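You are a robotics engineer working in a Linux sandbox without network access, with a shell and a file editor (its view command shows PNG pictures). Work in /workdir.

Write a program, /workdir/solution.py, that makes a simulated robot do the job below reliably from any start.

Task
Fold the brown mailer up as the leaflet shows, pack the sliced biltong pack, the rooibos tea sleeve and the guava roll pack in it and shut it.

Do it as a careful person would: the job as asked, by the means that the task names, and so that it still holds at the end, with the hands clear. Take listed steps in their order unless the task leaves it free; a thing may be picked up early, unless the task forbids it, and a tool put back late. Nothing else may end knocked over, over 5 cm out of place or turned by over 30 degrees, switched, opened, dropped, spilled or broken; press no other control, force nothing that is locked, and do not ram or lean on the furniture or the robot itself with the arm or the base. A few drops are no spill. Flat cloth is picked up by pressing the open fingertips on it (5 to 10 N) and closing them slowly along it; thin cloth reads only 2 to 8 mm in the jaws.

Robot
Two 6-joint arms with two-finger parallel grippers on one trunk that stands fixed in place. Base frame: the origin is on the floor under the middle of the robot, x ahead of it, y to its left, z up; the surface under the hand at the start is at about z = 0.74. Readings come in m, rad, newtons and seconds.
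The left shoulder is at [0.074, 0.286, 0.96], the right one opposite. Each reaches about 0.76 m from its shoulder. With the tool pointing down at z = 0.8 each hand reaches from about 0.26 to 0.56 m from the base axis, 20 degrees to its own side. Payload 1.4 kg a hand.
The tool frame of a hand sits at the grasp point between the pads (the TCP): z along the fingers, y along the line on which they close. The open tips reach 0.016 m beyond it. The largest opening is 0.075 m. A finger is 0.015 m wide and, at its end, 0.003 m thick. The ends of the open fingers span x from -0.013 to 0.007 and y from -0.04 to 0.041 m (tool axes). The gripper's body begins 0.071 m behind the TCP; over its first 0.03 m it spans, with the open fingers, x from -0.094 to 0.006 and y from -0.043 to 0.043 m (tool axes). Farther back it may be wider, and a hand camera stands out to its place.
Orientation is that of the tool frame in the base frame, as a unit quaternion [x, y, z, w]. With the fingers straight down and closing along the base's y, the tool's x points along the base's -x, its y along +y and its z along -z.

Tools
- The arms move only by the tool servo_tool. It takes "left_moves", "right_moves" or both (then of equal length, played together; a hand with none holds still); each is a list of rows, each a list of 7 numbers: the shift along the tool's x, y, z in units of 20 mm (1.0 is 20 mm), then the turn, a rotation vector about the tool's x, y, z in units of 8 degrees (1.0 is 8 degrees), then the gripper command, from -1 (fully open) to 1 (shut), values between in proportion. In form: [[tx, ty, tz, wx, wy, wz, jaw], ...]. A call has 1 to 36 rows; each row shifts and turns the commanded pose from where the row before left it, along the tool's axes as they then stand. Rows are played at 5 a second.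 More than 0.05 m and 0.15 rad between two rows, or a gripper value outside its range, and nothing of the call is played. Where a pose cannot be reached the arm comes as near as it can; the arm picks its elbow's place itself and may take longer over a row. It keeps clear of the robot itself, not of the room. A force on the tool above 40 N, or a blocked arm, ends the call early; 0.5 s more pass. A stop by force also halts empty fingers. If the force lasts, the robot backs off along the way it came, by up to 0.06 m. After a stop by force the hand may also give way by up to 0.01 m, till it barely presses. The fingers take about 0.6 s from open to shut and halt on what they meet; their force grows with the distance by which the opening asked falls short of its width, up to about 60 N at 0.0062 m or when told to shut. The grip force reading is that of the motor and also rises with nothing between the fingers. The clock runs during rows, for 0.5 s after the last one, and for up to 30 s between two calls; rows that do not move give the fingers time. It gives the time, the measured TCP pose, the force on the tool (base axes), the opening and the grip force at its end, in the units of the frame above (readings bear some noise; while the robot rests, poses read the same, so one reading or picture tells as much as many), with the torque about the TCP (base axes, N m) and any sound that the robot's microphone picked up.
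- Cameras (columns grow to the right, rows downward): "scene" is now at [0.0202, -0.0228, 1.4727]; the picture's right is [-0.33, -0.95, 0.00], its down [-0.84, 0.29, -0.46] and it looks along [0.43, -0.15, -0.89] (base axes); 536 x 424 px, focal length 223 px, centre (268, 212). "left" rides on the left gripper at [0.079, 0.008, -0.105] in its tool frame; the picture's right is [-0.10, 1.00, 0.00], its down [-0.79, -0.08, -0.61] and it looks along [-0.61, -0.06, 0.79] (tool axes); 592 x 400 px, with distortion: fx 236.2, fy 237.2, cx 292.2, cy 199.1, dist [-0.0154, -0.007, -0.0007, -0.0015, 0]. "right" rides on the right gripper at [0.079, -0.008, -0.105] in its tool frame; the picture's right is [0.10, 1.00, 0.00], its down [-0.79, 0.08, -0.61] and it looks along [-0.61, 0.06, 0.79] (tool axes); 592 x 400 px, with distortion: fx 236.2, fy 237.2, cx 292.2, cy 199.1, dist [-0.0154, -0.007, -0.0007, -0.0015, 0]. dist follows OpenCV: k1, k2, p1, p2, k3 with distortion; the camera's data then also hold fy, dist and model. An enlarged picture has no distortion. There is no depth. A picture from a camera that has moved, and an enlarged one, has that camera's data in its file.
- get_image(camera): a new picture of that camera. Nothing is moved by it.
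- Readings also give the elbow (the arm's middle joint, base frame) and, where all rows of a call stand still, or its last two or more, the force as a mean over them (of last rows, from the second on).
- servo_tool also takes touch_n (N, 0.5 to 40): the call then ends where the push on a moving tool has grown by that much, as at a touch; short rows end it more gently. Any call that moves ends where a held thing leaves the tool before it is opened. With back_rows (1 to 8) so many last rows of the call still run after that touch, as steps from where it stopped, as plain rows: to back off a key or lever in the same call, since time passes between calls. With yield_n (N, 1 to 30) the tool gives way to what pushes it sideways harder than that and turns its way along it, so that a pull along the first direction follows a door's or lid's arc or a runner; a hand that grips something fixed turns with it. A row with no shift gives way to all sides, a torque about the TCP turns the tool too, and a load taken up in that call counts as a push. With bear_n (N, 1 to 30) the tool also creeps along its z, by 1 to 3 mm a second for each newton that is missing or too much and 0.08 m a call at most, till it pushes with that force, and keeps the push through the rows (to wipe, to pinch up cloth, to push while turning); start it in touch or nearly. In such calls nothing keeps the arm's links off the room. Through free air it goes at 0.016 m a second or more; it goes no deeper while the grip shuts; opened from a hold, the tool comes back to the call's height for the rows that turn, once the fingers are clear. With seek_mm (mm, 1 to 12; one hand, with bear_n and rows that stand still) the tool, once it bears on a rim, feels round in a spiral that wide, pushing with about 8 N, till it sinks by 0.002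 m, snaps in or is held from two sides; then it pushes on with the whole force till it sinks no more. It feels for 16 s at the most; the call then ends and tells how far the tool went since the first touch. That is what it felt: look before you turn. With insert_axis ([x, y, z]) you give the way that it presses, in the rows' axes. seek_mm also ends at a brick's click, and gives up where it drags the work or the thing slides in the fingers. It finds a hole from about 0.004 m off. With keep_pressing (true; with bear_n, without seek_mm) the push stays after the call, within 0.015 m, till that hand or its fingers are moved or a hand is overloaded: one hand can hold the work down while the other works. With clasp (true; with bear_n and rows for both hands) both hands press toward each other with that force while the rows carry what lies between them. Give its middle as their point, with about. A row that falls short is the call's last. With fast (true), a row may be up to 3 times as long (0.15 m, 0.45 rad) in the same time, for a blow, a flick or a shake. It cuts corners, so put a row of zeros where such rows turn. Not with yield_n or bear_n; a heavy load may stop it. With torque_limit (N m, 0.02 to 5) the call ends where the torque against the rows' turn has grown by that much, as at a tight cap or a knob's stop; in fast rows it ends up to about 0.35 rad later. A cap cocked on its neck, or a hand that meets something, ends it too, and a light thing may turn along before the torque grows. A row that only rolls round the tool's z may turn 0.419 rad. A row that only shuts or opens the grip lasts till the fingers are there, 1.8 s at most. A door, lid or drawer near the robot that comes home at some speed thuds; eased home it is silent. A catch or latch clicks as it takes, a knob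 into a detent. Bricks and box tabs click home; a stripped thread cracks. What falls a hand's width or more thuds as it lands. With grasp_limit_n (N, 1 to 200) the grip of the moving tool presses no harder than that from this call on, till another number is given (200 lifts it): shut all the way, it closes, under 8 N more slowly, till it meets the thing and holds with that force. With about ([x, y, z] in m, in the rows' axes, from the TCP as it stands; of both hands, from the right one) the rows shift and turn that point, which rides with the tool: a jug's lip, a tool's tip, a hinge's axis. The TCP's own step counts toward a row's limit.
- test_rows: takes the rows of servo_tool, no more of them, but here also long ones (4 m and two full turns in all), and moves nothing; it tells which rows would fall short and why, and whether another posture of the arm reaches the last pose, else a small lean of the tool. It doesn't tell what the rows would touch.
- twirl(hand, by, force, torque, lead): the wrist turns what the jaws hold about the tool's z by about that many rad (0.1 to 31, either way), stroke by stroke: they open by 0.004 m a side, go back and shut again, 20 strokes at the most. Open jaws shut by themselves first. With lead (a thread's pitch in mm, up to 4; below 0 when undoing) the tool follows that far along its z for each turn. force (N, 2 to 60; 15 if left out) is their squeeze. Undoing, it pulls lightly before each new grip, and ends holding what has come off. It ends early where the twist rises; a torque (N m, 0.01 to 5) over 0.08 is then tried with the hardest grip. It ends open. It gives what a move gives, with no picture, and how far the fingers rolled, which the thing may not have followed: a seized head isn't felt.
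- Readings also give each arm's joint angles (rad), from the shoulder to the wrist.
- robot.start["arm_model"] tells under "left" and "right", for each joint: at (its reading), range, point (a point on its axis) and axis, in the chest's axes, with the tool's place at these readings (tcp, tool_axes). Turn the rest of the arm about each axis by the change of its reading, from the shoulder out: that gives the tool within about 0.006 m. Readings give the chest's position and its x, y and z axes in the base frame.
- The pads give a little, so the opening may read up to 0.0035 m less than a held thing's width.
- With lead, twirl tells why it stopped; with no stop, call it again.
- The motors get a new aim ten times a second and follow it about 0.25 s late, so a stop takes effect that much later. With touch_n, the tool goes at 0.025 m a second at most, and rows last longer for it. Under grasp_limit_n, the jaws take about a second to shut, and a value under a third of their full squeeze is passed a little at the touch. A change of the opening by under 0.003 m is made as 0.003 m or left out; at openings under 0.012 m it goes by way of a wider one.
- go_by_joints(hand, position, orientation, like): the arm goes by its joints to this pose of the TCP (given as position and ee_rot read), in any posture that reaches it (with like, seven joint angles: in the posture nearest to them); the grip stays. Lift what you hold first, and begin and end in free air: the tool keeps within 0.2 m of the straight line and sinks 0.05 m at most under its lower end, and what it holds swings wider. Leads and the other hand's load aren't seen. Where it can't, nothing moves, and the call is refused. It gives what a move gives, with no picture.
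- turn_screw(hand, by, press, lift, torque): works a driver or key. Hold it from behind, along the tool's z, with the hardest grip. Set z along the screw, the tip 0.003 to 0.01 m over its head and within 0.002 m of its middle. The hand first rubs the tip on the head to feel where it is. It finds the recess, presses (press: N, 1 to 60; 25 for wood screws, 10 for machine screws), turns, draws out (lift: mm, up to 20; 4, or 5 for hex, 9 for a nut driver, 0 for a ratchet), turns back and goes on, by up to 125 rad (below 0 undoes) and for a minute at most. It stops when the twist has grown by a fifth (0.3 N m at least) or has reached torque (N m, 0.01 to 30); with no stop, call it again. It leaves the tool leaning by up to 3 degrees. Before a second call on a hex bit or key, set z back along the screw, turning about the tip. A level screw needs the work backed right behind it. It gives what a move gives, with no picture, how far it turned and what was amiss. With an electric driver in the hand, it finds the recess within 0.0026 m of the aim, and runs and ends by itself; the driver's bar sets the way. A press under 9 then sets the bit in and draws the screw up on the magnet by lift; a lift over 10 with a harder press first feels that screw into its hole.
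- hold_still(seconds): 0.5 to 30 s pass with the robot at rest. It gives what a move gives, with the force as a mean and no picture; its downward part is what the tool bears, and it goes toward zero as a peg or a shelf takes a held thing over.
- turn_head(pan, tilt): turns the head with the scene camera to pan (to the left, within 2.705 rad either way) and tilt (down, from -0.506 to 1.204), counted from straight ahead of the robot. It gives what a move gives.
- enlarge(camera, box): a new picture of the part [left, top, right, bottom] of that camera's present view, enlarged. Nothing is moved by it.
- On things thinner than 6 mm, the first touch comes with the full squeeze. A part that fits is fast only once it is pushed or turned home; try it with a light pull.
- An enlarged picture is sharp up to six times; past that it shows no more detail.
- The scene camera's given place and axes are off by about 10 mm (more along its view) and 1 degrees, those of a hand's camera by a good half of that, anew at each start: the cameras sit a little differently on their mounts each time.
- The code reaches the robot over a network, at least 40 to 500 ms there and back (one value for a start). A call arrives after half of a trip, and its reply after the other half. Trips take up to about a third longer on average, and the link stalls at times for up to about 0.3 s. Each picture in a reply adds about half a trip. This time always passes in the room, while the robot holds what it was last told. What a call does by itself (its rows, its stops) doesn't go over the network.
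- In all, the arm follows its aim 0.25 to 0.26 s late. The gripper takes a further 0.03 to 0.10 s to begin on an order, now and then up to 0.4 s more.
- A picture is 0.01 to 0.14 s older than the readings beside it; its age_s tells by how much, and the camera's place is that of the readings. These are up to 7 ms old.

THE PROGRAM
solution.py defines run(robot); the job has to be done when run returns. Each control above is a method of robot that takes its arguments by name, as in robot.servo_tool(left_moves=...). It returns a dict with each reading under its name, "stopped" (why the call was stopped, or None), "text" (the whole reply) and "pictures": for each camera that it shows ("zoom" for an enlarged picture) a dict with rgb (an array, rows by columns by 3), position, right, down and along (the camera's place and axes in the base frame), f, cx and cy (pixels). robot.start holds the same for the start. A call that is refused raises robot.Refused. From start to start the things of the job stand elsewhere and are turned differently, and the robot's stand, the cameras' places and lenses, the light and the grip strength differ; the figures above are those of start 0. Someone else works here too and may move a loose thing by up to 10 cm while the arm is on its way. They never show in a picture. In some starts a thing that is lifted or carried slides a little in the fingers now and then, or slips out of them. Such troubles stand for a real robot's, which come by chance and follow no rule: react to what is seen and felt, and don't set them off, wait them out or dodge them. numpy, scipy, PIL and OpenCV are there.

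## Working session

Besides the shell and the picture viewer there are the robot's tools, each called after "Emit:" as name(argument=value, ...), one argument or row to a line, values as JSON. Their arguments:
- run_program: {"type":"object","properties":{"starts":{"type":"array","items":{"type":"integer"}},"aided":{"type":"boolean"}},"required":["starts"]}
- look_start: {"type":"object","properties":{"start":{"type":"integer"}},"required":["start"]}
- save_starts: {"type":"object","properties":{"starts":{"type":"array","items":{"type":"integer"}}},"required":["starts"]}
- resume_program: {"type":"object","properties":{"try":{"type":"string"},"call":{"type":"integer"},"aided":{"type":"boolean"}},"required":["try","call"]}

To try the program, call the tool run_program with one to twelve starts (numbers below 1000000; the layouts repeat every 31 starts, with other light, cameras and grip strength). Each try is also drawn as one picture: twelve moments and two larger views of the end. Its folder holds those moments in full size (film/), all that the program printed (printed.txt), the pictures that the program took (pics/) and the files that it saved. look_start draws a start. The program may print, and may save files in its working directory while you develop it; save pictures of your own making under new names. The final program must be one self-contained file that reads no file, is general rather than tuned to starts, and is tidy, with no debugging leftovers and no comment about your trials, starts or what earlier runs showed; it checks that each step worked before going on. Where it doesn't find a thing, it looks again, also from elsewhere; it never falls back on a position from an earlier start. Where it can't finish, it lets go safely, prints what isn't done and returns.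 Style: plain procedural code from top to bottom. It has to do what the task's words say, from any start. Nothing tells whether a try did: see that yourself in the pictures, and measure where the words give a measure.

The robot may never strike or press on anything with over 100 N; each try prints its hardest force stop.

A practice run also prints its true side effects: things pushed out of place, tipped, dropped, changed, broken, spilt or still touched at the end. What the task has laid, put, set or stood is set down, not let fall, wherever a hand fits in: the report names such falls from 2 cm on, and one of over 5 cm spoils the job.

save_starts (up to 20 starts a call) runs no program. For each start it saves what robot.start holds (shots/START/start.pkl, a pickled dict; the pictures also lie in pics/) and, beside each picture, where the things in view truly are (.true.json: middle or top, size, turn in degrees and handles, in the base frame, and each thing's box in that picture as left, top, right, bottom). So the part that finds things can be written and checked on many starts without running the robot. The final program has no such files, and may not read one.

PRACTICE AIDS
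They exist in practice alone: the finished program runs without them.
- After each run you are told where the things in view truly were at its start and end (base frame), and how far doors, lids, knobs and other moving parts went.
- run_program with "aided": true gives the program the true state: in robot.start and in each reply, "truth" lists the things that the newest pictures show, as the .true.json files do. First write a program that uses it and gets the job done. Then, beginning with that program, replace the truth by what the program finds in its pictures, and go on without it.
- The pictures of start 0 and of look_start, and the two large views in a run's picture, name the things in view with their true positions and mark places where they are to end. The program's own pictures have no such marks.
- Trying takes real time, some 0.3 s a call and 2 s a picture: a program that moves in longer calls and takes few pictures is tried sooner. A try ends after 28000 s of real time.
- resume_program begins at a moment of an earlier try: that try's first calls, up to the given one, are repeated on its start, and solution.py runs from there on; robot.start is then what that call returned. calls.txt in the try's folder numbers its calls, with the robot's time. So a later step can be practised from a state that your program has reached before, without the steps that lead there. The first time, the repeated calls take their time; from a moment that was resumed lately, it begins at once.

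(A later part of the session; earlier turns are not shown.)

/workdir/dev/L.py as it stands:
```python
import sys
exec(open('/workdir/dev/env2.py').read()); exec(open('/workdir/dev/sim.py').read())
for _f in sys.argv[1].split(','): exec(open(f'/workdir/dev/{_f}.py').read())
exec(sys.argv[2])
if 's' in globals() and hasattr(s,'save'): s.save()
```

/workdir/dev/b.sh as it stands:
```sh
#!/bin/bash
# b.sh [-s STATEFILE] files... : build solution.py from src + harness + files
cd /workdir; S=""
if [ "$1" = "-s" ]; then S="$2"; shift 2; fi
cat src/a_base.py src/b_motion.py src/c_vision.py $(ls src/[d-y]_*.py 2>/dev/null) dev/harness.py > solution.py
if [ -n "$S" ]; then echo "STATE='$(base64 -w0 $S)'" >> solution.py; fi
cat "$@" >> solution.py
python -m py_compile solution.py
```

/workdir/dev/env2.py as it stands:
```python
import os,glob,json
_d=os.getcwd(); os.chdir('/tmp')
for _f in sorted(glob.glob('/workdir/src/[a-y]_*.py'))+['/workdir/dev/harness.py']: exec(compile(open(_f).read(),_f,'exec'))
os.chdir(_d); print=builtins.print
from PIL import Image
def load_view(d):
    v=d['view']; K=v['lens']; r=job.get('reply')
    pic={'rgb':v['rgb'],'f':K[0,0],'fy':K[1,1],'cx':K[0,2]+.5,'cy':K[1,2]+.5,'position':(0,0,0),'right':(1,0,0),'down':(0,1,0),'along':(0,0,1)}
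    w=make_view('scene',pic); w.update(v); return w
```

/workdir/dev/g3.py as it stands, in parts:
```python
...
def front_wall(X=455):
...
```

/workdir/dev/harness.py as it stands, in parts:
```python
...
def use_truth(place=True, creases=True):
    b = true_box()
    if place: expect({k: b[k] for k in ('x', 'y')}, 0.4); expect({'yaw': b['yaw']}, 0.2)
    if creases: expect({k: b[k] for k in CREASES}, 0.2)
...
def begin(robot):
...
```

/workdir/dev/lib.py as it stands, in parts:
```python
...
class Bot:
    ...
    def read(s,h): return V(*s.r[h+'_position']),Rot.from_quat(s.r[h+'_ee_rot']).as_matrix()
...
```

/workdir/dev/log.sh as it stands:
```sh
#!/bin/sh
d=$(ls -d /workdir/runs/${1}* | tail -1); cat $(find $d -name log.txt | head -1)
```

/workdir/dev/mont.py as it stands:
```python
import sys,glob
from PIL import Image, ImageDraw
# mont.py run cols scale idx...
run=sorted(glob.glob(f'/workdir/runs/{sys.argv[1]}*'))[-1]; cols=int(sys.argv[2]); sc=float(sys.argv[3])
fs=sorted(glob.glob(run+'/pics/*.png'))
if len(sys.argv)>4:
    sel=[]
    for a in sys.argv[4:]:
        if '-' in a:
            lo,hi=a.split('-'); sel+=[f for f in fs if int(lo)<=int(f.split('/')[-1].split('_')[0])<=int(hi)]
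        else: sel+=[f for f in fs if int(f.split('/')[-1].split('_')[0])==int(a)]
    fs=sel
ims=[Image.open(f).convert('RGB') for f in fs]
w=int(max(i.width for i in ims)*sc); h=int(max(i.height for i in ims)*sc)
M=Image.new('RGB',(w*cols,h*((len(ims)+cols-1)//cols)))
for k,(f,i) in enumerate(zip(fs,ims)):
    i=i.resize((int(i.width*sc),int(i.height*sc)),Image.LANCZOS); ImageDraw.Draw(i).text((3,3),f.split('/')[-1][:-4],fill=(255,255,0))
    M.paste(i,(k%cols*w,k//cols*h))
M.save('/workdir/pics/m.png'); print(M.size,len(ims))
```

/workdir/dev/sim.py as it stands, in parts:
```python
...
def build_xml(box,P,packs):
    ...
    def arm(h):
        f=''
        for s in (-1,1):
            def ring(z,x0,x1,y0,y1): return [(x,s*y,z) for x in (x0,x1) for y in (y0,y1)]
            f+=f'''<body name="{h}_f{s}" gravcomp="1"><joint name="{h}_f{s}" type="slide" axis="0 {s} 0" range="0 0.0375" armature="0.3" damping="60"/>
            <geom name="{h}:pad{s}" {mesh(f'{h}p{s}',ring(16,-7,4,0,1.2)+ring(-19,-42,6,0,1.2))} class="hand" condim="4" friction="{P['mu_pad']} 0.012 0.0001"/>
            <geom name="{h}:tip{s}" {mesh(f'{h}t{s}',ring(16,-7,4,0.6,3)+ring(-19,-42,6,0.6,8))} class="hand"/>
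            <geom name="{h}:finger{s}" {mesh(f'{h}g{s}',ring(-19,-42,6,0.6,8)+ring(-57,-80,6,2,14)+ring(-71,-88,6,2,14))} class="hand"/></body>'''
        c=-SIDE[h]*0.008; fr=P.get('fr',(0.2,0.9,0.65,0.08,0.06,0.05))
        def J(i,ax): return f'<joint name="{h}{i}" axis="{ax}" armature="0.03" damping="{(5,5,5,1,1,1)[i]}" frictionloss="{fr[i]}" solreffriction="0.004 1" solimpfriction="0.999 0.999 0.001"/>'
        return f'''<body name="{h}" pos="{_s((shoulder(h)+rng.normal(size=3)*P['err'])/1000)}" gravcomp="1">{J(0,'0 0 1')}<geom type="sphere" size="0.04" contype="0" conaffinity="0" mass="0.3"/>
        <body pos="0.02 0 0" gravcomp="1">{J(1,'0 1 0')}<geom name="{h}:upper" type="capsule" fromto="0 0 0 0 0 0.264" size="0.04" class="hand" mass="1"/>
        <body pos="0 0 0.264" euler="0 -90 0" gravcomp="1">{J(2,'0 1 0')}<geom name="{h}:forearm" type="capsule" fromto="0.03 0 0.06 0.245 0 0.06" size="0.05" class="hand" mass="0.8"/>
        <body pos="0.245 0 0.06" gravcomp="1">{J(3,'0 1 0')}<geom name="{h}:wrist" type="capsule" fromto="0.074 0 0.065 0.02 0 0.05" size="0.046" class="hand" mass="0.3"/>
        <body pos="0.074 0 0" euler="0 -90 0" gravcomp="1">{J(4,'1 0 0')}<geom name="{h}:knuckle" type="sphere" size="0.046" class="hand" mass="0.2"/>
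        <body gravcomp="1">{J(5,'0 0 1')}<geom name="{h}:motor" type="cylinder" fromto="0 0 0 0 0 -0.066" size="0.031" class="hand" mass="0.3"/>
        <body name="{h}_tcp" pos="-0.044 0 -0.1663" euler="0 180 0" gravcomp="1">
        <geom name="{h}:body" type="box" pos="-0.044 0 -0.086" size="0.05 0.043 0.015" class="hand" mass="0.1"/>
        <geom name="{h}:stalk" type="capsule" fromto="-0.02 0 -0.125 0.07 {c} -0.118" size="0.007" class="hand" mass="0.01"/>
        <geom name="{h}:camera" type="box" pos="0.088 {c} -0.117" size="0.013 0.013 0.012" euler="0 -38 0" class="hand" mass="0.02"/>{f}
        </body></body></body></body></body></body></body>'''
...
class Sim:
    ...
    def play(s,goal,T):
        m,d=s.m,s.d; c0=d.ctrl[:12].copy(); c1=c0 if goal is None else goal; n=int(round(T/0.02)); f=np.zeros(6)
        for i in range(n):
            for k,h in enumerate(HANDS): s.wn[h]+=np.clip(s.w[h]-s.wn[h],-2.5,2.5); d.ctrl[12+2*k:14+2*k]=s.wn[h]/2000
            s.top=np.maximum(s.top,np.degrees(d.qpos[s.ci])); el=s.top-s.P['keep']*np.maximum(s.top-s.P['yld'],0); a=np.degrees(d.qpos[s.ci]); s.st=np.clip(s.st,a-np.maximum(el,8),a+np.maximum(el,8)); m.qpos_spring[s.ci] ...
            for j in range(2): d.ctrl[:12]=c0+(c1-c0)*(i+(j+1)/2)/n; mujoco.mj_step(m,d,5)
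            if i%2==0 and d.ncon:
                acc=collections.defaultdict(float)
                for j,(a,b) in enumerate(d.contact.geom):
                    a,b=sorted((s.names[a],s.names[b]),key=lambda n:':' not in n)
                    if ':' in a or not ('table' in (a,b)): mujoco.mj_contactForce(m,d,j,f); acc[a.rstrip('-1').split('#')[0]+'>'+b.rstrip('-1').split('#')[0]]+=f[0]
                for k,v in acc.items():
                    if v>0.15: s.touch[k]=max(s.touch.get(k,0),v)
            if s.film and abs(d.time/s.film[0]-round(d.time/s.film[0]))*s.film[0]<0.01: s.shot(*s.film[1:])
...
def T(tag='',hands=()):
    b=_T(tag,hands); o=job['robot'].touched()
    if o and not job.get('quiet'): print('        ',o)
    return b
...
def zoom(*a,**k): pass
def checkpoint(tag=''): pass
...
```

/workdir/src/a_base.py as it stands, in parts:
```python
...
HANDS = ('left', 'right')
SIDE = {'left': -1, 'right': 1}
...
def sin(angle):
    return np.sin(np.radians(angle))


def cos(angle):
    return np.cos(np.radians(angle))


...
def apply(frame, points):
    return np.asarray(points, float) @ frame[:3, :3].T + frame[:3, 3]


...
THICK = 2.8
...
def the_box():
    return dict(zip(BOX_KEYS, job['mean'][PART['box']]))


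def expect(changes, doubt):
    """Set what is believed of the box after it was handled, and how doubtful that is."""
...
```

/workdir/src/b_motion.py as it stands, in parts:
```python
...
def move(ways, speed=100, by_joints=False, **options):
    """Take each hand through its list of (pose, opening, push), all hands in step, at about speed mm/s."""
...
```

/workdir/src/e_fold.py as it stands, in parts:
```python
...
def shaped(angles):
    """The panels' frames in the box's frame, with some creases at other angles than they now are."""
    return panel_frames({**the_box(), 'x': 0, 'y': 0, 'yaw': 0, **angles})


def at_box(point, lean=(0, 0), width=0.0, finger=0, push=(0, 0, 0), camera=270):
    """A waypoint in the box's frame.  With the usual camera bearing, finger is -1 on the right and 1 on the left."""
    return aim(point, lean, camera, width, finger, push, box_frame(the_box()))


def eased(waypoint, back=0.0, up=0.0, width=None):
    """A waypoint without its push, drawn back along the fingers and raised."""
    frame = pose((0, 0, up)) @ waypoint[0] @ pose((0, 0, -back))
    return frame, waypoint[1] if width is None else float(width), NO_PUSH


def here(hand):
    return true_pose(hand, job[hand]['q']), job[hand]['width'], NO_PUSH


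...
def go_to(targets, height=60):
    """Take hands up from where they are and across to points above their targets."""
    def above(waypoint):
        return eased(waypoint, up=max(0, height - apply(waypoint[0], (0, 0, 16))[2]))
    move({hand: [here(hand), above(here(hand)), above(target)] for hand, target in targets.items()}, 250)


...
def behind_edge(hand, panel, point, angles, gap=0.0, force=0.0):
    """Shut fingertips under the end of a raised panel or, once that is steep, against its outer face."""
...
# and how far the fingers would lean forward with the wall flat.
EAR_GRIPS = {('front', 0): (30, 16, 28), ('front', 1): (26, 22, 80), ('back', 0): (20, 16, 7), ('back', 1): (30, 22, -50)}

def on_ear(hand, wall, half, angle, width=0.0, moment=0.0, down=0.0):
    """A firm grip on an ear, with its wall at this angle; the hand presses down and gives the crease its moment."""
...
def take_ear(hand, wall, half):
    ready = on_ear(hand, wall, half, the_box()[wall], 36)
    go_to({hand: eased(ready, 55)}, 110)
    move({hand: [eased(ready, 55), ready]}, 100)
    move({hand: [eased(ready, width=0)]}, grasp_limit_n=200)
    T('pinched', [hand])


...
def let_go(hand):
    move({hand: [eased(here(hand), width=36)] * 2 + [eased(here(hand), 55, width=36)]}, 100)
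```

View /workdir/pics/m.png

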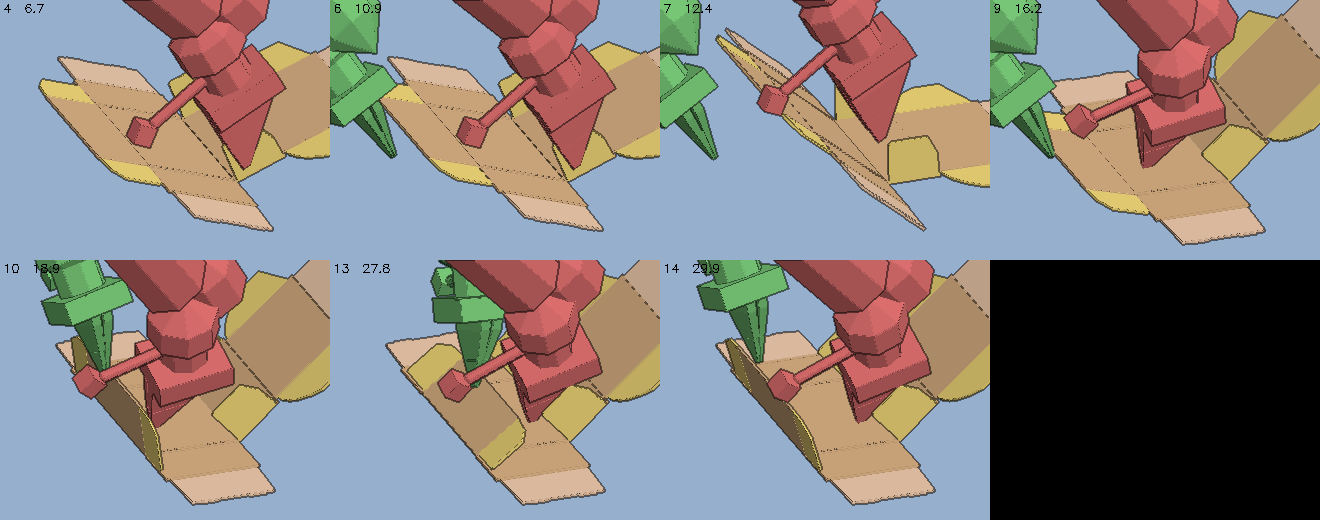

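```bash
cd /workdir; cat > dev/h3.py <<'EOF'
def run(robot):
    begin(robot); use_truth()
    front_wall(); checkpoint()
def SH(*a,**k): zoom((0,-30,30),90)
EOF
dev/b.sh -s runs/032_start29/state056.pkl dev/g3.py dev/h3.py; ls runs/032_start29; tail -5 runs/032_start29/calls.txt
```

```text
calls.txt
film
film.png
log.txt
pics
printed.txt
solution.py
state040.pkl
state056.pkl
52 79.1 s enlarge
53 79.3 s get_image
54 100.1 s hold_still
55 102.7 s servo_tool
56 104.6 s servo_tool
```

Emit:
resume_program(
  try="032_start29",
  call=56,
  aided=true,
)

```text
start 29: the program ran to its end; ended at 138 s after 21 calls; force stops 0; side effects: home parcel is still touched; picture: runs/033_start29/film.png
truly, at the start (base frame, m): brown mailer middle [0.405, -0.014, 0.741], turned -89.0 degrees; sliced biltong pack middle [0.619, 0.365, 0.748], turned -82.0 degrees; brown mailer inside top [0.409, -0.014, 0.743], turned -89.0 degrees; rooibos tea sleeve middle [0.627, -0.298, 0.749], turned 152.0 degrees; guava roll pack middle [0.371, -0.407, 0.748], turned -63.0 degrees; brown mailer left front ear middle [0.306, 0.111, 0.741], turned to -0.0 degrees (shut 90.0, open 0.0); brown mailer left outer wall middle [0.402, 0.126, 0.741], turned to 0.0 degrees (shut 90.0, open 0.0); brown mailer left wall top middle [0.401, 0.165, 0.741], turned to 0.0 degrees (shut 90.0, open 0.0); brown mailer right front ear middle [0.312, -0.144, 0.741], turned to -0.0 degrees (shut 90.0, open 0.0); brown mailer front wall middle [0.308, -0.017, 0.741], turned to 0.0 degrees (shut 90.0, open 0.0); brown mailer left inner wall middle [0.4, 0.205, 0.741], turned to 0.0 degrees (shut 90.0, open 0.0); brown mailer right outer wall middle [0.409, -0.154, 0.741], turned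 to -0.0 degrees (shut 90.0, open 0.0); brown mailer right wall top middle [0.41, -0.194, 0.741], turned to 0.0 degrees (shut 90.0, open 0.0); brown mailer left back ear middle [0.499, 0.116, 0.741], turned to 0.0 degrees (shut 90.0, open 0.0); brown mailer right inner wall middle [0.411, -0.233, 0.741], turned to 0.0 degrees (shut 90.0, open 0.0); brown mailer back wall middle [0.504, -0.012, 0.741], turned to -0.0 degrees (shut 90.0, open 0.0)
truly, at the end (base frame, m): brown mailer middle [0.463, 0.022, 0.741], turned -92.0 degrees; sliced biltong pack middle [0.619, 0.365, 0.748], turned -82.0 degrees; brown mailer inside top [0.467, 0.022, 0.743], turned -92.0 degrees; rooibos tea sleeve middle [0.627, -0.298, 0.749], turned 152.0 degrees; brown mailer front wall middle [0.394, 0.024, 0.777], turned to 78.2 degrees (shut 90.0, open 0.0); brown mailer back wall middle [0.553, 0.018, 0.765], turned to 40.1 degrees (shut 90.0, open 0.0); brown mailer right back ear middle [0.53, -0.081, 0.785], turned to 89.9 degrees (shut 90.0, open 0.0); brown mailer right outer wall middle [0.458, -0.118, 0.742], turned to 0.0 degrees (shut 90.0, open 0.0); brown mailer left front ear middle [0.392, 0.151, 0.774], turned to -15.4 degrees (shut 90.0, open 0.0); brown mailer right front ear middle [0.383, -0.102, 0.774], turned to -15.4 degrees (shut 90.0, open 0.0); brown mailer left back ear middle [0.538, 0.119, 0.785], turned to 89.8 degrees (shut 90.0, open 0.0); brown mailer right wall top middle [0.456, -0.158, 0.742], turned to -0.0 degrees (shut 90.0, open 0.0); brown mailer lid middle [0.627, 0.015, 0.826], turned to -1.2 degrees (shut 90.0, open 0.0); brown mailer left outer wall middle [0.469, 0.162, 0.742], turned to 0.0 degrees (shut 90.0, open 0.0); brown mailer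 right lid wing middle [0.623, -0.104, 0.826], turned to 0.0 degrees (shut 90.0, open 0.0); brown mailer right inner wall middle [0.455, -0.197, 0.742], turned to -0.0 degrees (shut 90.0, open 0.0)
truly, parts that move: brown mailer left front ear turns from 90 (shut) to 0 (open) degrees: -0 at the start, -28.8 to 0.1 on the way, -15.4 at the end; brown mailer left outer wall turns from 90 (shut) to 0 (open) degrees: 0 at the start, 0 to 0.1 on the way, 0 at the end; brown mailer left wall top turns from 90 (shut) to 0 (open) degrees: 0 at the start, 0 to 0 on the way, 0 at the end; brown mailer right front ear turns from 90 (shut) to 0 (open) degrees: -0 at the start, -28.8 to 0.2 on the way, -15.4 at the end; brown mailer front wall turns from 90 (shut) to 0 (open) degrees: 0 at the start, 0 to 148.1 on the way, 78.2 at the end; brown mailer left inner wall turns from 90 (shut) to 0 (open) degrees: 0 at the start, 0 to 0 on the way, -0 at the end; brown mailer right outer wall turns from 90 (shut) to 0 (open) degrees: -0 at the start, -0 to 0.5 on the way, 0 at the end; brown mailer right wall top turns from 90 (shut) to 0 (open) degrees: 0 at the start, 0 to 0 on the way, -0 at the end
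```

```bash
cd /workdir; dev/log.sh 033; python dev/mont.py 033 4 0.6
```

```text
[59] pinched (406,-20,-88.4) back=46 Lbe=90 Rbe=90 | r tip[101.9  63.7  28.4] e[ 2.  -0.4  1.4] F[ 0.2 -1.1  1.2] w2.1
[60] tilted (459,20,-89.8) tilt(20, 22) back=43 Lbe=90 Rbe=90 | r tip[101.3  72.9  26.9] e[1.1 2.9 3. ] F[ 2.4 -3.9  3.4] w2.1
[63] under (459,20,-89.8) tilt(20, 22) back=43 Lbe=90 Rbe=90 | l tip[ -25.1 -131.2   13.5] e[ 0.4 -1.7  0.1] F[-0.3 -2.4  0. ] w0.0
[65] rest (471,20,-89.8) tilt(40, 40) back=41 Lbe=90 Rbe=90
[68] held (460,21,-90.9) front=20 back=40 Lbe=90 Rbe=90 | l tip[ -22.6 -125.7   19.1] e[-0.3  4.9  5.5] F[-0.2 -3.1 -5. ] w0.0 | r tip[ 31.6 -17.1   4.2] e[5.  2.2 1.4] F[ 3.  -3.1 16.4] w0.0
[70] stage 1 (463,22,-92.0) front=80 back=40 Lbe=90 Rbe=90 | l tip[-22.1 -73.2  64.8] e[-1.7  5.8  7.1] F[-1.8 -5.5 -0.7] w0.0 | r tip[ 31.9 -17.1   4. ] e[4.  4.5 1.2] F[ 2.5 -2.1 17.6] w0.0
[72] rel (463,22,-92.0) front=39 back=40 Lbe=90 Rbe=90
[74] stage 2 (463,22,-92.2) front=147 back=40 Lfe=-26 Lbe=90 Rfe=-26 Rbe=90 | l tip[-21.8 -11.2  34.2] e[ 3.  -5.8 26.4] F[-2.  -3.  18.1] w0.0 | r tip[33.2 33.3  4.7] e[ 7.9 -8.3  2.3] F[ 5.  -3.7 18.6] w0.0
[76] front (463,22,-92.2) front=78 back=40 Lfe=-15 Lbe=90 Rfe=-15 Rbe=90
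== checkpoint 77  t=138
(1284, 508) 7
```

View /workdir/pics/m.png

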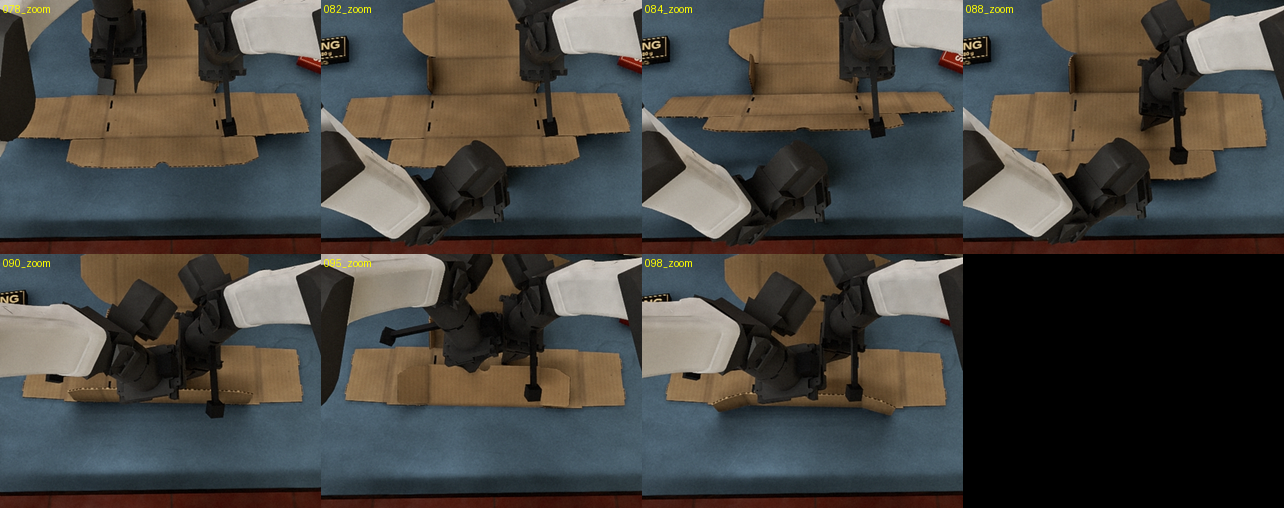

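```bash
cd /workdir; sed -i 's/ring(-57,-80,6,2,14)+ring(-71,-88,6,2,14)/ring(-57,-80,6,2,25)+ring(-71,-88,6,2,25)/' dev/sim.py
python - <<'EOF'
s=open('/workdir/dev/sim.py').read()
# creep: the elastic range shrinks a little while a crease is held
s=s.replace("el=s.top-s.P['keep']*np.maximum(s.top-s.P['yld'],0);","el=(s.top-s.P['keep']*np.maximum(s.top-s.P['yld'],0));")
open('/workdir/dev/sim.py','w').write(s)
EOF
cat > dev/g4.py <<'EOF'
def on_front(hand, x, angle, width=0.0, down=0.0):
    """A firm grip on the front wall."""
    s = SIDE[hand]
    return at_box((s * x, -61.5 - 34 * cos(angle), 34 * sin(angle)), (-22 * s, 90 - angle), width, push=(0, 0, -down), camera=90 - 90 * s)

def take_front(hand, x=45):
    angle = the_box()['front']
    ready = on_front(hand, x, angle, 36)
    go_to({hand: eased(ready, 60)}, 100)
    move({hand: [eased(ready, 60), ready, eased(ready, width=0)]}, 100, grasp_limit_n=200)
    move({hand: [on_front(hand, x, 88, down=6)]}, 60)
    expect({'front': 88}, 2)

def round_ear(hand, angle, width=70, gap=0.0, force=0.0):
    s = SIDE[hand]
    frame = shaped({f'{hand} front ear': angle})[f'{hand} front ear']
    tip = apply(frame, (s * 138, -85, -THICK / 2 - gap - np.interp(angle, (0, 90, 170), (8, 4, 0))))
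    return at_box(tip, (-32 * s, 0), width, FING * s, force * frame[:3, 2], 90 + 90 * s)
FING=1
def front_ear(hand):
    ear = f'{hand} front ear'; start = the_box()[ear]
    ready = round_ear(hand, start, gap=18)
    go_to({hand: ready}, 100)
    move({hand: [eased(ready, up=70), ready]}, 100); T('ready',[hand]); SH(-90,50)
    for part in np.split(np.linspace(start,150,9),3):
        move({hand: [round_ear(hand, a, force=1.7) for a in part]}, 70); T('arc',[hand]); SH(-90,50)
    s=SIDE[hand]
    mid=at_box((s*66,-60,24),(-32*s,0),6,camera=90+90*s)
    move({hand:[mid,mid]},60,grasp_limit_n=10); T('pinch',[hand]); SH(-90,50)
    move({hand:[round_ear(hand,a,gap=4) for a in (160,130,100,75)]+[eased(round_ear(hand,70,gap=8),up=70)]},120); T('out',[hand]); SH(-90,50)
def ears2():
    take_front('right'); T('holding',['right']); front_ear('left'); let_go('right'); use_truth()
    take_front('left'); T('holding',['left']); front_ear('right')
EOF
python dev/L.py g3,g4 "s=local(x=463,y=20,yaw=-90,sets={'left back ear':90,'right back ear':90,'back':40,'front':86,'left front ear':-15,'right front ear':-15}); ears2()"
```

```text
[3] holding (461,18,-90.3) front=89 back=36 Lfe=-15 Lbe=90 Rfe=-15 Rbe=90 | r tip[ 45.3 -62.3  28.8] e[ 1.7 -1.5 -5.1] F[ 2.4 -3.6  4.9] w1.3
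         R:finger>front:19 R:pad>front:55
[5] ready (458,16,-90.2) front=89 back=36 Lfe=-15 Lbe=90 Rfe=-15 Rbe=90 | l tip[-132.4 -130.8   22.9] e[ 0.8 -1.3 -0.7] F[-0.5  1.1  3.2] w70.0
         R:finger>front:17 R:pad>front:52
[6] arc (460,14,-91.3) front=89 back=37 Lfe=19 Lbe=90 Rfe=-15 Rbe=90 | l tip[-140.   -88.7   26.9] e[ 1.5 -0.3  1.6] F[-0.2 -6.8  3. ] w69.9
         L:finger>Lfrontear:1 L:tip>Lfrontear:2 R:pad>front:52
[7] arc (462,12,-91.5) front=89 back=36 Lfe=76 Lbe=90 Rfe=-15 Rbe=90 | l tip[-113.   -62.8   26.7] e[ 0.1 -1.7  0.5] F[-2.7 -5.7  3.3] w70.0
         L:tip>Lfrontear:3 R:pad>front:52
[8] arc (459,11,-90.8) front=90 back=36 Lfe=131 Lbe=90 Rfe=-15 Rbe=90 | l tip[-79.7 -68.9  24.6] e[-3.6  4.5 -0.9] F[-2.1  6.9 -2.1] w70.1
         L:pad>Lfrontear:3 L:tip>Lfrontear:3 R:pad>front:53
[9] pinch (459,10,-91.3) front=90 back=36 Lfe=171 Lbe=90 Rfe=-15 Rbe=90 | l tip[-79.3 -59.9  22.9] e[-4.6 -2.2 -1. ] F[-2.3 -6.3  3.9] w6.5
         L:pad>front:7 L:pad>Lfrontear:5 R:finger>front:11 R:pad>front:53
[10] out (458,11,-90.7) front=90 back=36 Lfe=90 Lbe=90 Rfe=-15 Rbe=90 | l tip[-134.   -61.6   98.2] e[0.1 1.3 2.2] F[ 0.9 -0.8 -2.1] w70.0
         L:pad>front:11 L:pad>Lfrontear:4 R:pad>front:60
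  LIMIT 12 {'left': (np.float64(-49.3), array([-14.8,   8.7, 137.2,  18.9, -27.2, 167.2]))}
[14] holding (454,13,-90.3) front=89 back=36 Lfe=88 Lbe=90 Rfe=-15 Rbe=90 | l tip[-45.5 -61.9  28.9] e[-1.7 -2.8 -5. ] F[-1.7 -3.5  5. ] w2.1
         L:finger>front:18 L:pad>front:64 R:pad>front:6
  LIMIT 15 {'right': (np.float64(-49.1), array([ 24. ,   2.1, 145.8,  13.4,  25.3, 167. ]))}
[16] ready (452,15,-90.5) front=90 back=36 Lfe=88 Lbe=90 Rfe=-15 Rbe=90 | r tip[ 132.6 -129.    22.9] e[ 0.3 -0.8 -0.7] F[-0.5  0.9  3.3] w70.0
         L:finger>front:15 L:pad>front:57
[17] arc (457,18,-89.1) front=89 back=37 Lfe=88 Lbe=90 Rfe=16 Rbe=90 | r tip[139.8 -90.5  27. ] e[-1.4  0.1  1.7] F[-0.4 -6.4  2.9] w69.9
         L:pad>front:52 R:finger>Rfrontear:1 R:tip>Rfrontear:2
[18] arc (460,21,-88.8) front=89 back=36 Lfe=88 Lbe=90 Rfe=68 Rbe=90 | r tip[116.1 -68.2  25.4] e[ 1.7 -2.8 -0.8] F[ 3.5 -5.5  3.3] w69.9
         L:pad>front:51 R:tip>Rfrontear:4
[19] arc (457,22,-89.6) front=89 back=36 Lfe=88 Lbe=90 Rfe=131 Rbe=90 | r tip[ 81.7 -71.7  23.8] e[ 4.7  4.7 -1.7] F[ 1.9  6.9 -2.1] w70.1
         L:pad>front:52 R:pad>Rfrontear:3 R:tip>Rfrontear:3
[20] pinch (452,23,-89.4) front=90 back=36 Lfe=88 Lbe=90 Rfe=170 Rbe=90 | r tip[ 81.  -59.6  22.2] e[ 5.  -4.1 -1.7] F[ 3.2 -6.4  4.3] w6.6
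         L:pad>front:53 R:pad>front:8 R:pad>Rfrontear:5
[21] out (451,22,-89.7) front=90 back=36 Lfe=88 Lbe=90 Rfe=89 Rbe=90 | r tip[135.6 -60.5  98.3] e[-0.2  1.3  2.3] F[-0.9 -0.8 -2.1] w70.0
         L:pad>front:52 R:pad>front:7 R:pad>Rfrontear:4
```

View /workdir/pics/m.png

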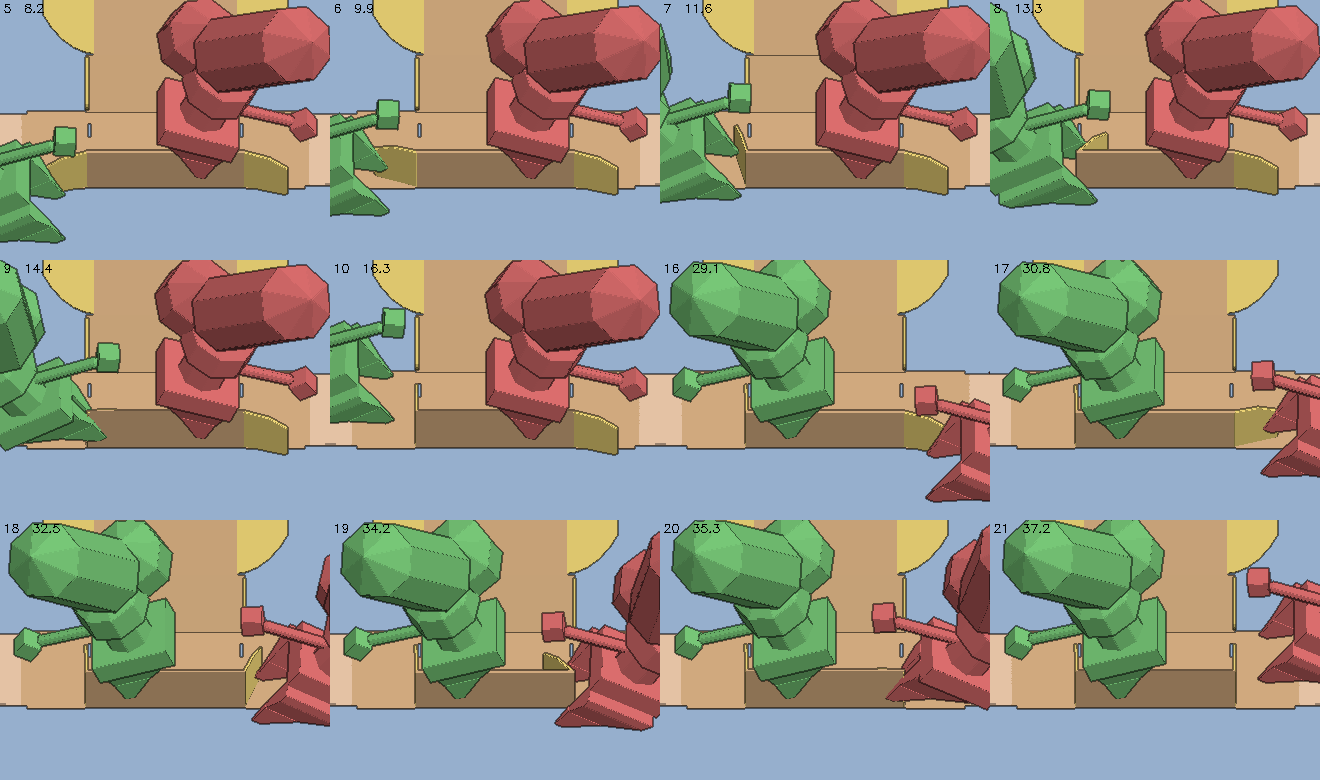

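```bash
cd /workdir; python - <<'EOF'
s=open('src/e_fold.py').read()
s=s.replace("""    move({hand: [here(hand), above(here(hand)), above(target)] for hand, target in targets.items()}, 250)""",
"""    move({hand: [here(hand), above(here(hand)), above(target)] for hand, target in targets.items()}, 250, by_joints=True)""")
s=s.replace("('back', 1): (30, 22, -50)}","('back', 1): (40, 24, -50)}")
open('src/e_fold.py','w').write(s)
EOF
cat > dev/g5.py <<'EOF'
LY=22
def on_side(hand, outer, bend, width=0.0, force=0.0, radius=55, gap=0.0):
    """The leading finger on the outer face of a side's inner wall, with the side raised and its end bent over so far."""
    s = SIDE[hand]
    frame = shaped({hand + ' outer': outer, hand + ' top': bend / 2, hand + ' inner': bend / 2})[hand + ' inner']
    tip = apply(frame, (s * (183 + radius), -4, -THICK / 2 - gap - np.interp(bend, (0, 90), (4, 0))))
    return at_box(tip, (-s * np.interp(bend, (0, 90, 150), (24, 10, 0)), LY), width, s, force * frame[:3, 2])

def roll(hand):
    s=SIDE[hand]
    outer, top, inner = (f'{hand} {name}' for name in ('outer', 'top', 'inner'))
    start = the_box()
    def behind(angle, gap=0.0, force=0.0):
        w=behind_edge(hand, inner, (253.6, 0), {outer: angle, top: start[top] + 5 * force, inner: start[inner] + 4 * force}, gap, force)
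        return w
    ready = behind(start[outer], 12)
    go_to({hand:eased(ready,15)},100)
    move({hand: [eased(ready, 15), eased(ready, 5)]}, 100)
    move({hand: [ready] + [behind(angle, 0, min(1.2, (angle - start[outer]) / 10)) for angle in np.linspace(start[outer], 60, 7)]}, 90); T('60',HANDS); SH(-70)
    move({hand: [on_side(hand, 75, 22, 0, 1.2), on_side(hand, 90, 25, 0, 2)]}, 90); T('90',HANDS); SH(-70)
    for bends in ((35,50),(70,90),(110,130),(145,160)):
        move({hand: [on_side(hand, 90, b, np.interp(b,(25,50,110,130,160),(0,72,66,52,30)), 2.8, np.interp(b,(25,90),(55,48))) for b in bends]}, 70); T(f'bend',HANDS); SH(-70)
    sq=at_box((s*99.7,-4,28),(0,LY),0)
    move({hand:[sq,sq]},60,grasp_limit_n=20); T('squeezed',HANDS); SH(-70)
    move({hand:[at_box((s*99.7,-4,22),(0,LY),0,push=(0,0,-20))]},40); T('pulled',HANDS); SH(-70)
    let_go(hand); T('free',HANDS)

def hold_back():
    take_ear('left','back',1)
    start=the_box()['back']
    move({'left':[on_ear('left','back',1,a,0,0.25*(a-start)/48,np.interp(a,(start,88),(4,12))) for a in np.linspace(start,88,6)]},60); T('back up',['left']); SH(-70)
EOF
python dev/L.py g3,g4,g5 "s=local(x=378,y=10,yaw=-90,sets={'left back ear':90,'right back ear':90,'back':40,'front':86,'left front ear':90,'right front ear':90,'right top':7,'right inner':5}); hold_back(); roll('right')"
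```

```text
  IK [1] left -16.3 [-20.9  69.4  28.   95.6  -4.9  20.3]
  LIMIT 1 {'left': (np.float64(-8.0), array([-21. ,  69.8,  28. ,  87. ,  -5.3,  20.6]))}
  IK [2] left -14.9 [-20.9  70.6  28.   94.3  -4.9  20.3]
  LIMIT 2 {'left': (np.float64(-8.0), array([-21. ,  71.1,  28. ,  87. ,  -5.3,  20.6]))}
  IK [3] left -4.4 [-21.4  76.1  28.   88.8  -5.   20.8]
  LIMIT 3 {'left': (np.float64(-8.0), array([-21.6,  76.5,  28. ,  87. ,  -5.4,  21.1]))}
[3] pinched (391,9,-89.9) tilt(37, 38) front=87 back=37 Lfe=90 Lbe=89 Rt=7 Ri=5 Rfe=90 Rbe=90 | l tip[-100.7   65.2   38.7] e[ 0.9 -1.5 -1.5] F[ -7.3 -18.7  -1.5] w2.6
         L:pad>Lbackear:51
  IK [4] left -4.4 [-21.4  76.1  28.   88.8  -5.   20.8]
  LIMIT 4 {'left': (np.float64(-7.1), array([-21.6,  77.9,  28.9,  84.7,  -3.8,  21.1]))}
[4] back up (357,5,-89.3) front=86 back=47 Lfe=90 Lbe=88 Rt=7 Ri=5 Rfe=90 Rbe=90 | l tip[-100.8   49.5   32.5] e[  3.5 -11.8  -9.3] F[3.3 2.9 7.1] w2.4
         L:pad>Lbackear:55
[7] 60 (334,28,-93.1) front=86 back=46 Lfe=90 Lbe=94 Rt=7 Ri=5 Rfe=90 Rbe=90 | l tip[-98.5  53.1  23.2] e[-12.1 -24.  -18.2] F[0.1 0.6 7. ] w2.7 | r tip[162.6  52.6 128.6] e[-6.2 -0.6  2.2] F[ 0.2 -0.6 -2.7] w0.0
         L:finger>Lbackear:10 L:pad>Lbackear:55 R:tip>Rinner:1
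[8] 90 (334,28,-93.1) front=86 back=46 Lfe=90 Lbe=94 Rt=7 Ri=5 Rfe=90 Rbe=90 | l tip[-98.5  53.1  23.1] e[-12.1 -24.1 -18.3] F[0.1 0.7 6.9] w2.7 | r tip[ 91.5  42.9 133.5] e[-6.7 -2.3  0.7] F[ 3.5 -4.7  0.2] w-0.0
         L:pad>Lbackear:51
[9] bend (334,28,-93.1) front=86 back=46 Lfe=90 Lbe=94 Rt=7 Ri=5 Rfe=90 Rbe=90 | l tip[-98.5  53.   23. ] e[-12.1 -24.1 -18.4] F[0.1 0.7 6.9] w2.7 | r tip[109.4  42.8 102.8] e[-3.5 -5.  -4. ] F[-0.4 -0.4  3. ] w72.0
         L:pad>Lbackear:51
[10] bend (334,28,-93.1) front=86 back=46 Lfe=90 Lbe=94 Rt=7 Ri=5 Rfe=90 Rbe=90 | l tip[-98.5  53.   23. ] e[-12.1 -24.2 -18.4] F[0.1 0.7 6.8] w2.7 | r tip[106.1  39.3  66.2] e[ 5.7 -6.9 -8.6] F[ 3.7 -3.8  1. ] w68.0
         L:pad>Lbackear:51
[11] bend (334,28,-93.1) front=86 back=46 Lfe=90 Lbe=94 Rt=7 Ri=5 Rfe=90 Rbe=90 | l tip[-98.5  53.   22.9] e[-12.1 -24.2 -18.5] F[0.2 0.7 6.8] w2.7 | r tip[116.5  38.7  37.5] e[14.2 -6.8 -8.6] F[ 4.2 -3.8  1. ] w52.0
         L:pad>Lbackear:51
[12] bend (334,28,-93.1) front=86 back=46 Lfe=90 Lbe=94 Rt=7 Ri=5 Rfe=90 Rbe=72 | l tip[-98.5  52.9  22.9] e[-12.1 -24.2 -18.5] F[0.2 0.8 6.7] w2.7 | r tip[123.5  41.2  26.5] e[12.9 -4.6 -4.7] F[-1.6 -0.2  3.5] w30.0
         L:pad>Lbackear:51 R:pad>Rbackear:1
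[13] squeezed (337,23,-91.7) front=86 back=46 Lfe=90 Lbe=92 Rt=7 Ri=5 Rfe=90 Rbe=87 | l tip[-99.1  52.9  22.8] e[ -9.7 -23.7 -18.6] F[0.3 0.5 6.3] w2.7 | r tip[102.2  39.2  30. ] e[-9.  -1.4  2.1] F[-4.5  3.1 -0.9] w2.7
         L:pad>Lbackear:53 R:pad>Rbackear:42
[14] pulled (337,23,-91.8) front=86 back=46 Lfe=90 Lbe=92 Rt=7 Ri=5 Rfe=90 Rbe=87 | l tip[-99.1  52.7  22.6] e[ -9.4 -23.6 -18.8] F[0.3 0.5 6. ] w2.7 | r tip[101.8  39.1  21.6] e[-9.1 -1.6 -0.4] F[-1.7 -0.4 21.3] w2.6
         L:pad>Lbackear:53 R:pad>Rbackear:42
[15] free (336,23,-92.1) front=86 back=45 Lfe=90 Lbe=92 Rt=7 Ri=5 Rfe=90 Rbe=89 | l tip[-99.2  52.9  21.8] e[ -9.4 -24.3 -19.6] F[0.3 0.9 5.5] w2.7 | r tip[112.3  21.8  73.8] e[-0.1 -0.3  0.8] F[ 0.3  0.7 -2.2] w36.0
         L:pad>Lbackear:53 R:pad>Rbackear:17 R:pad>Router:7 R:tip>Router:5
```

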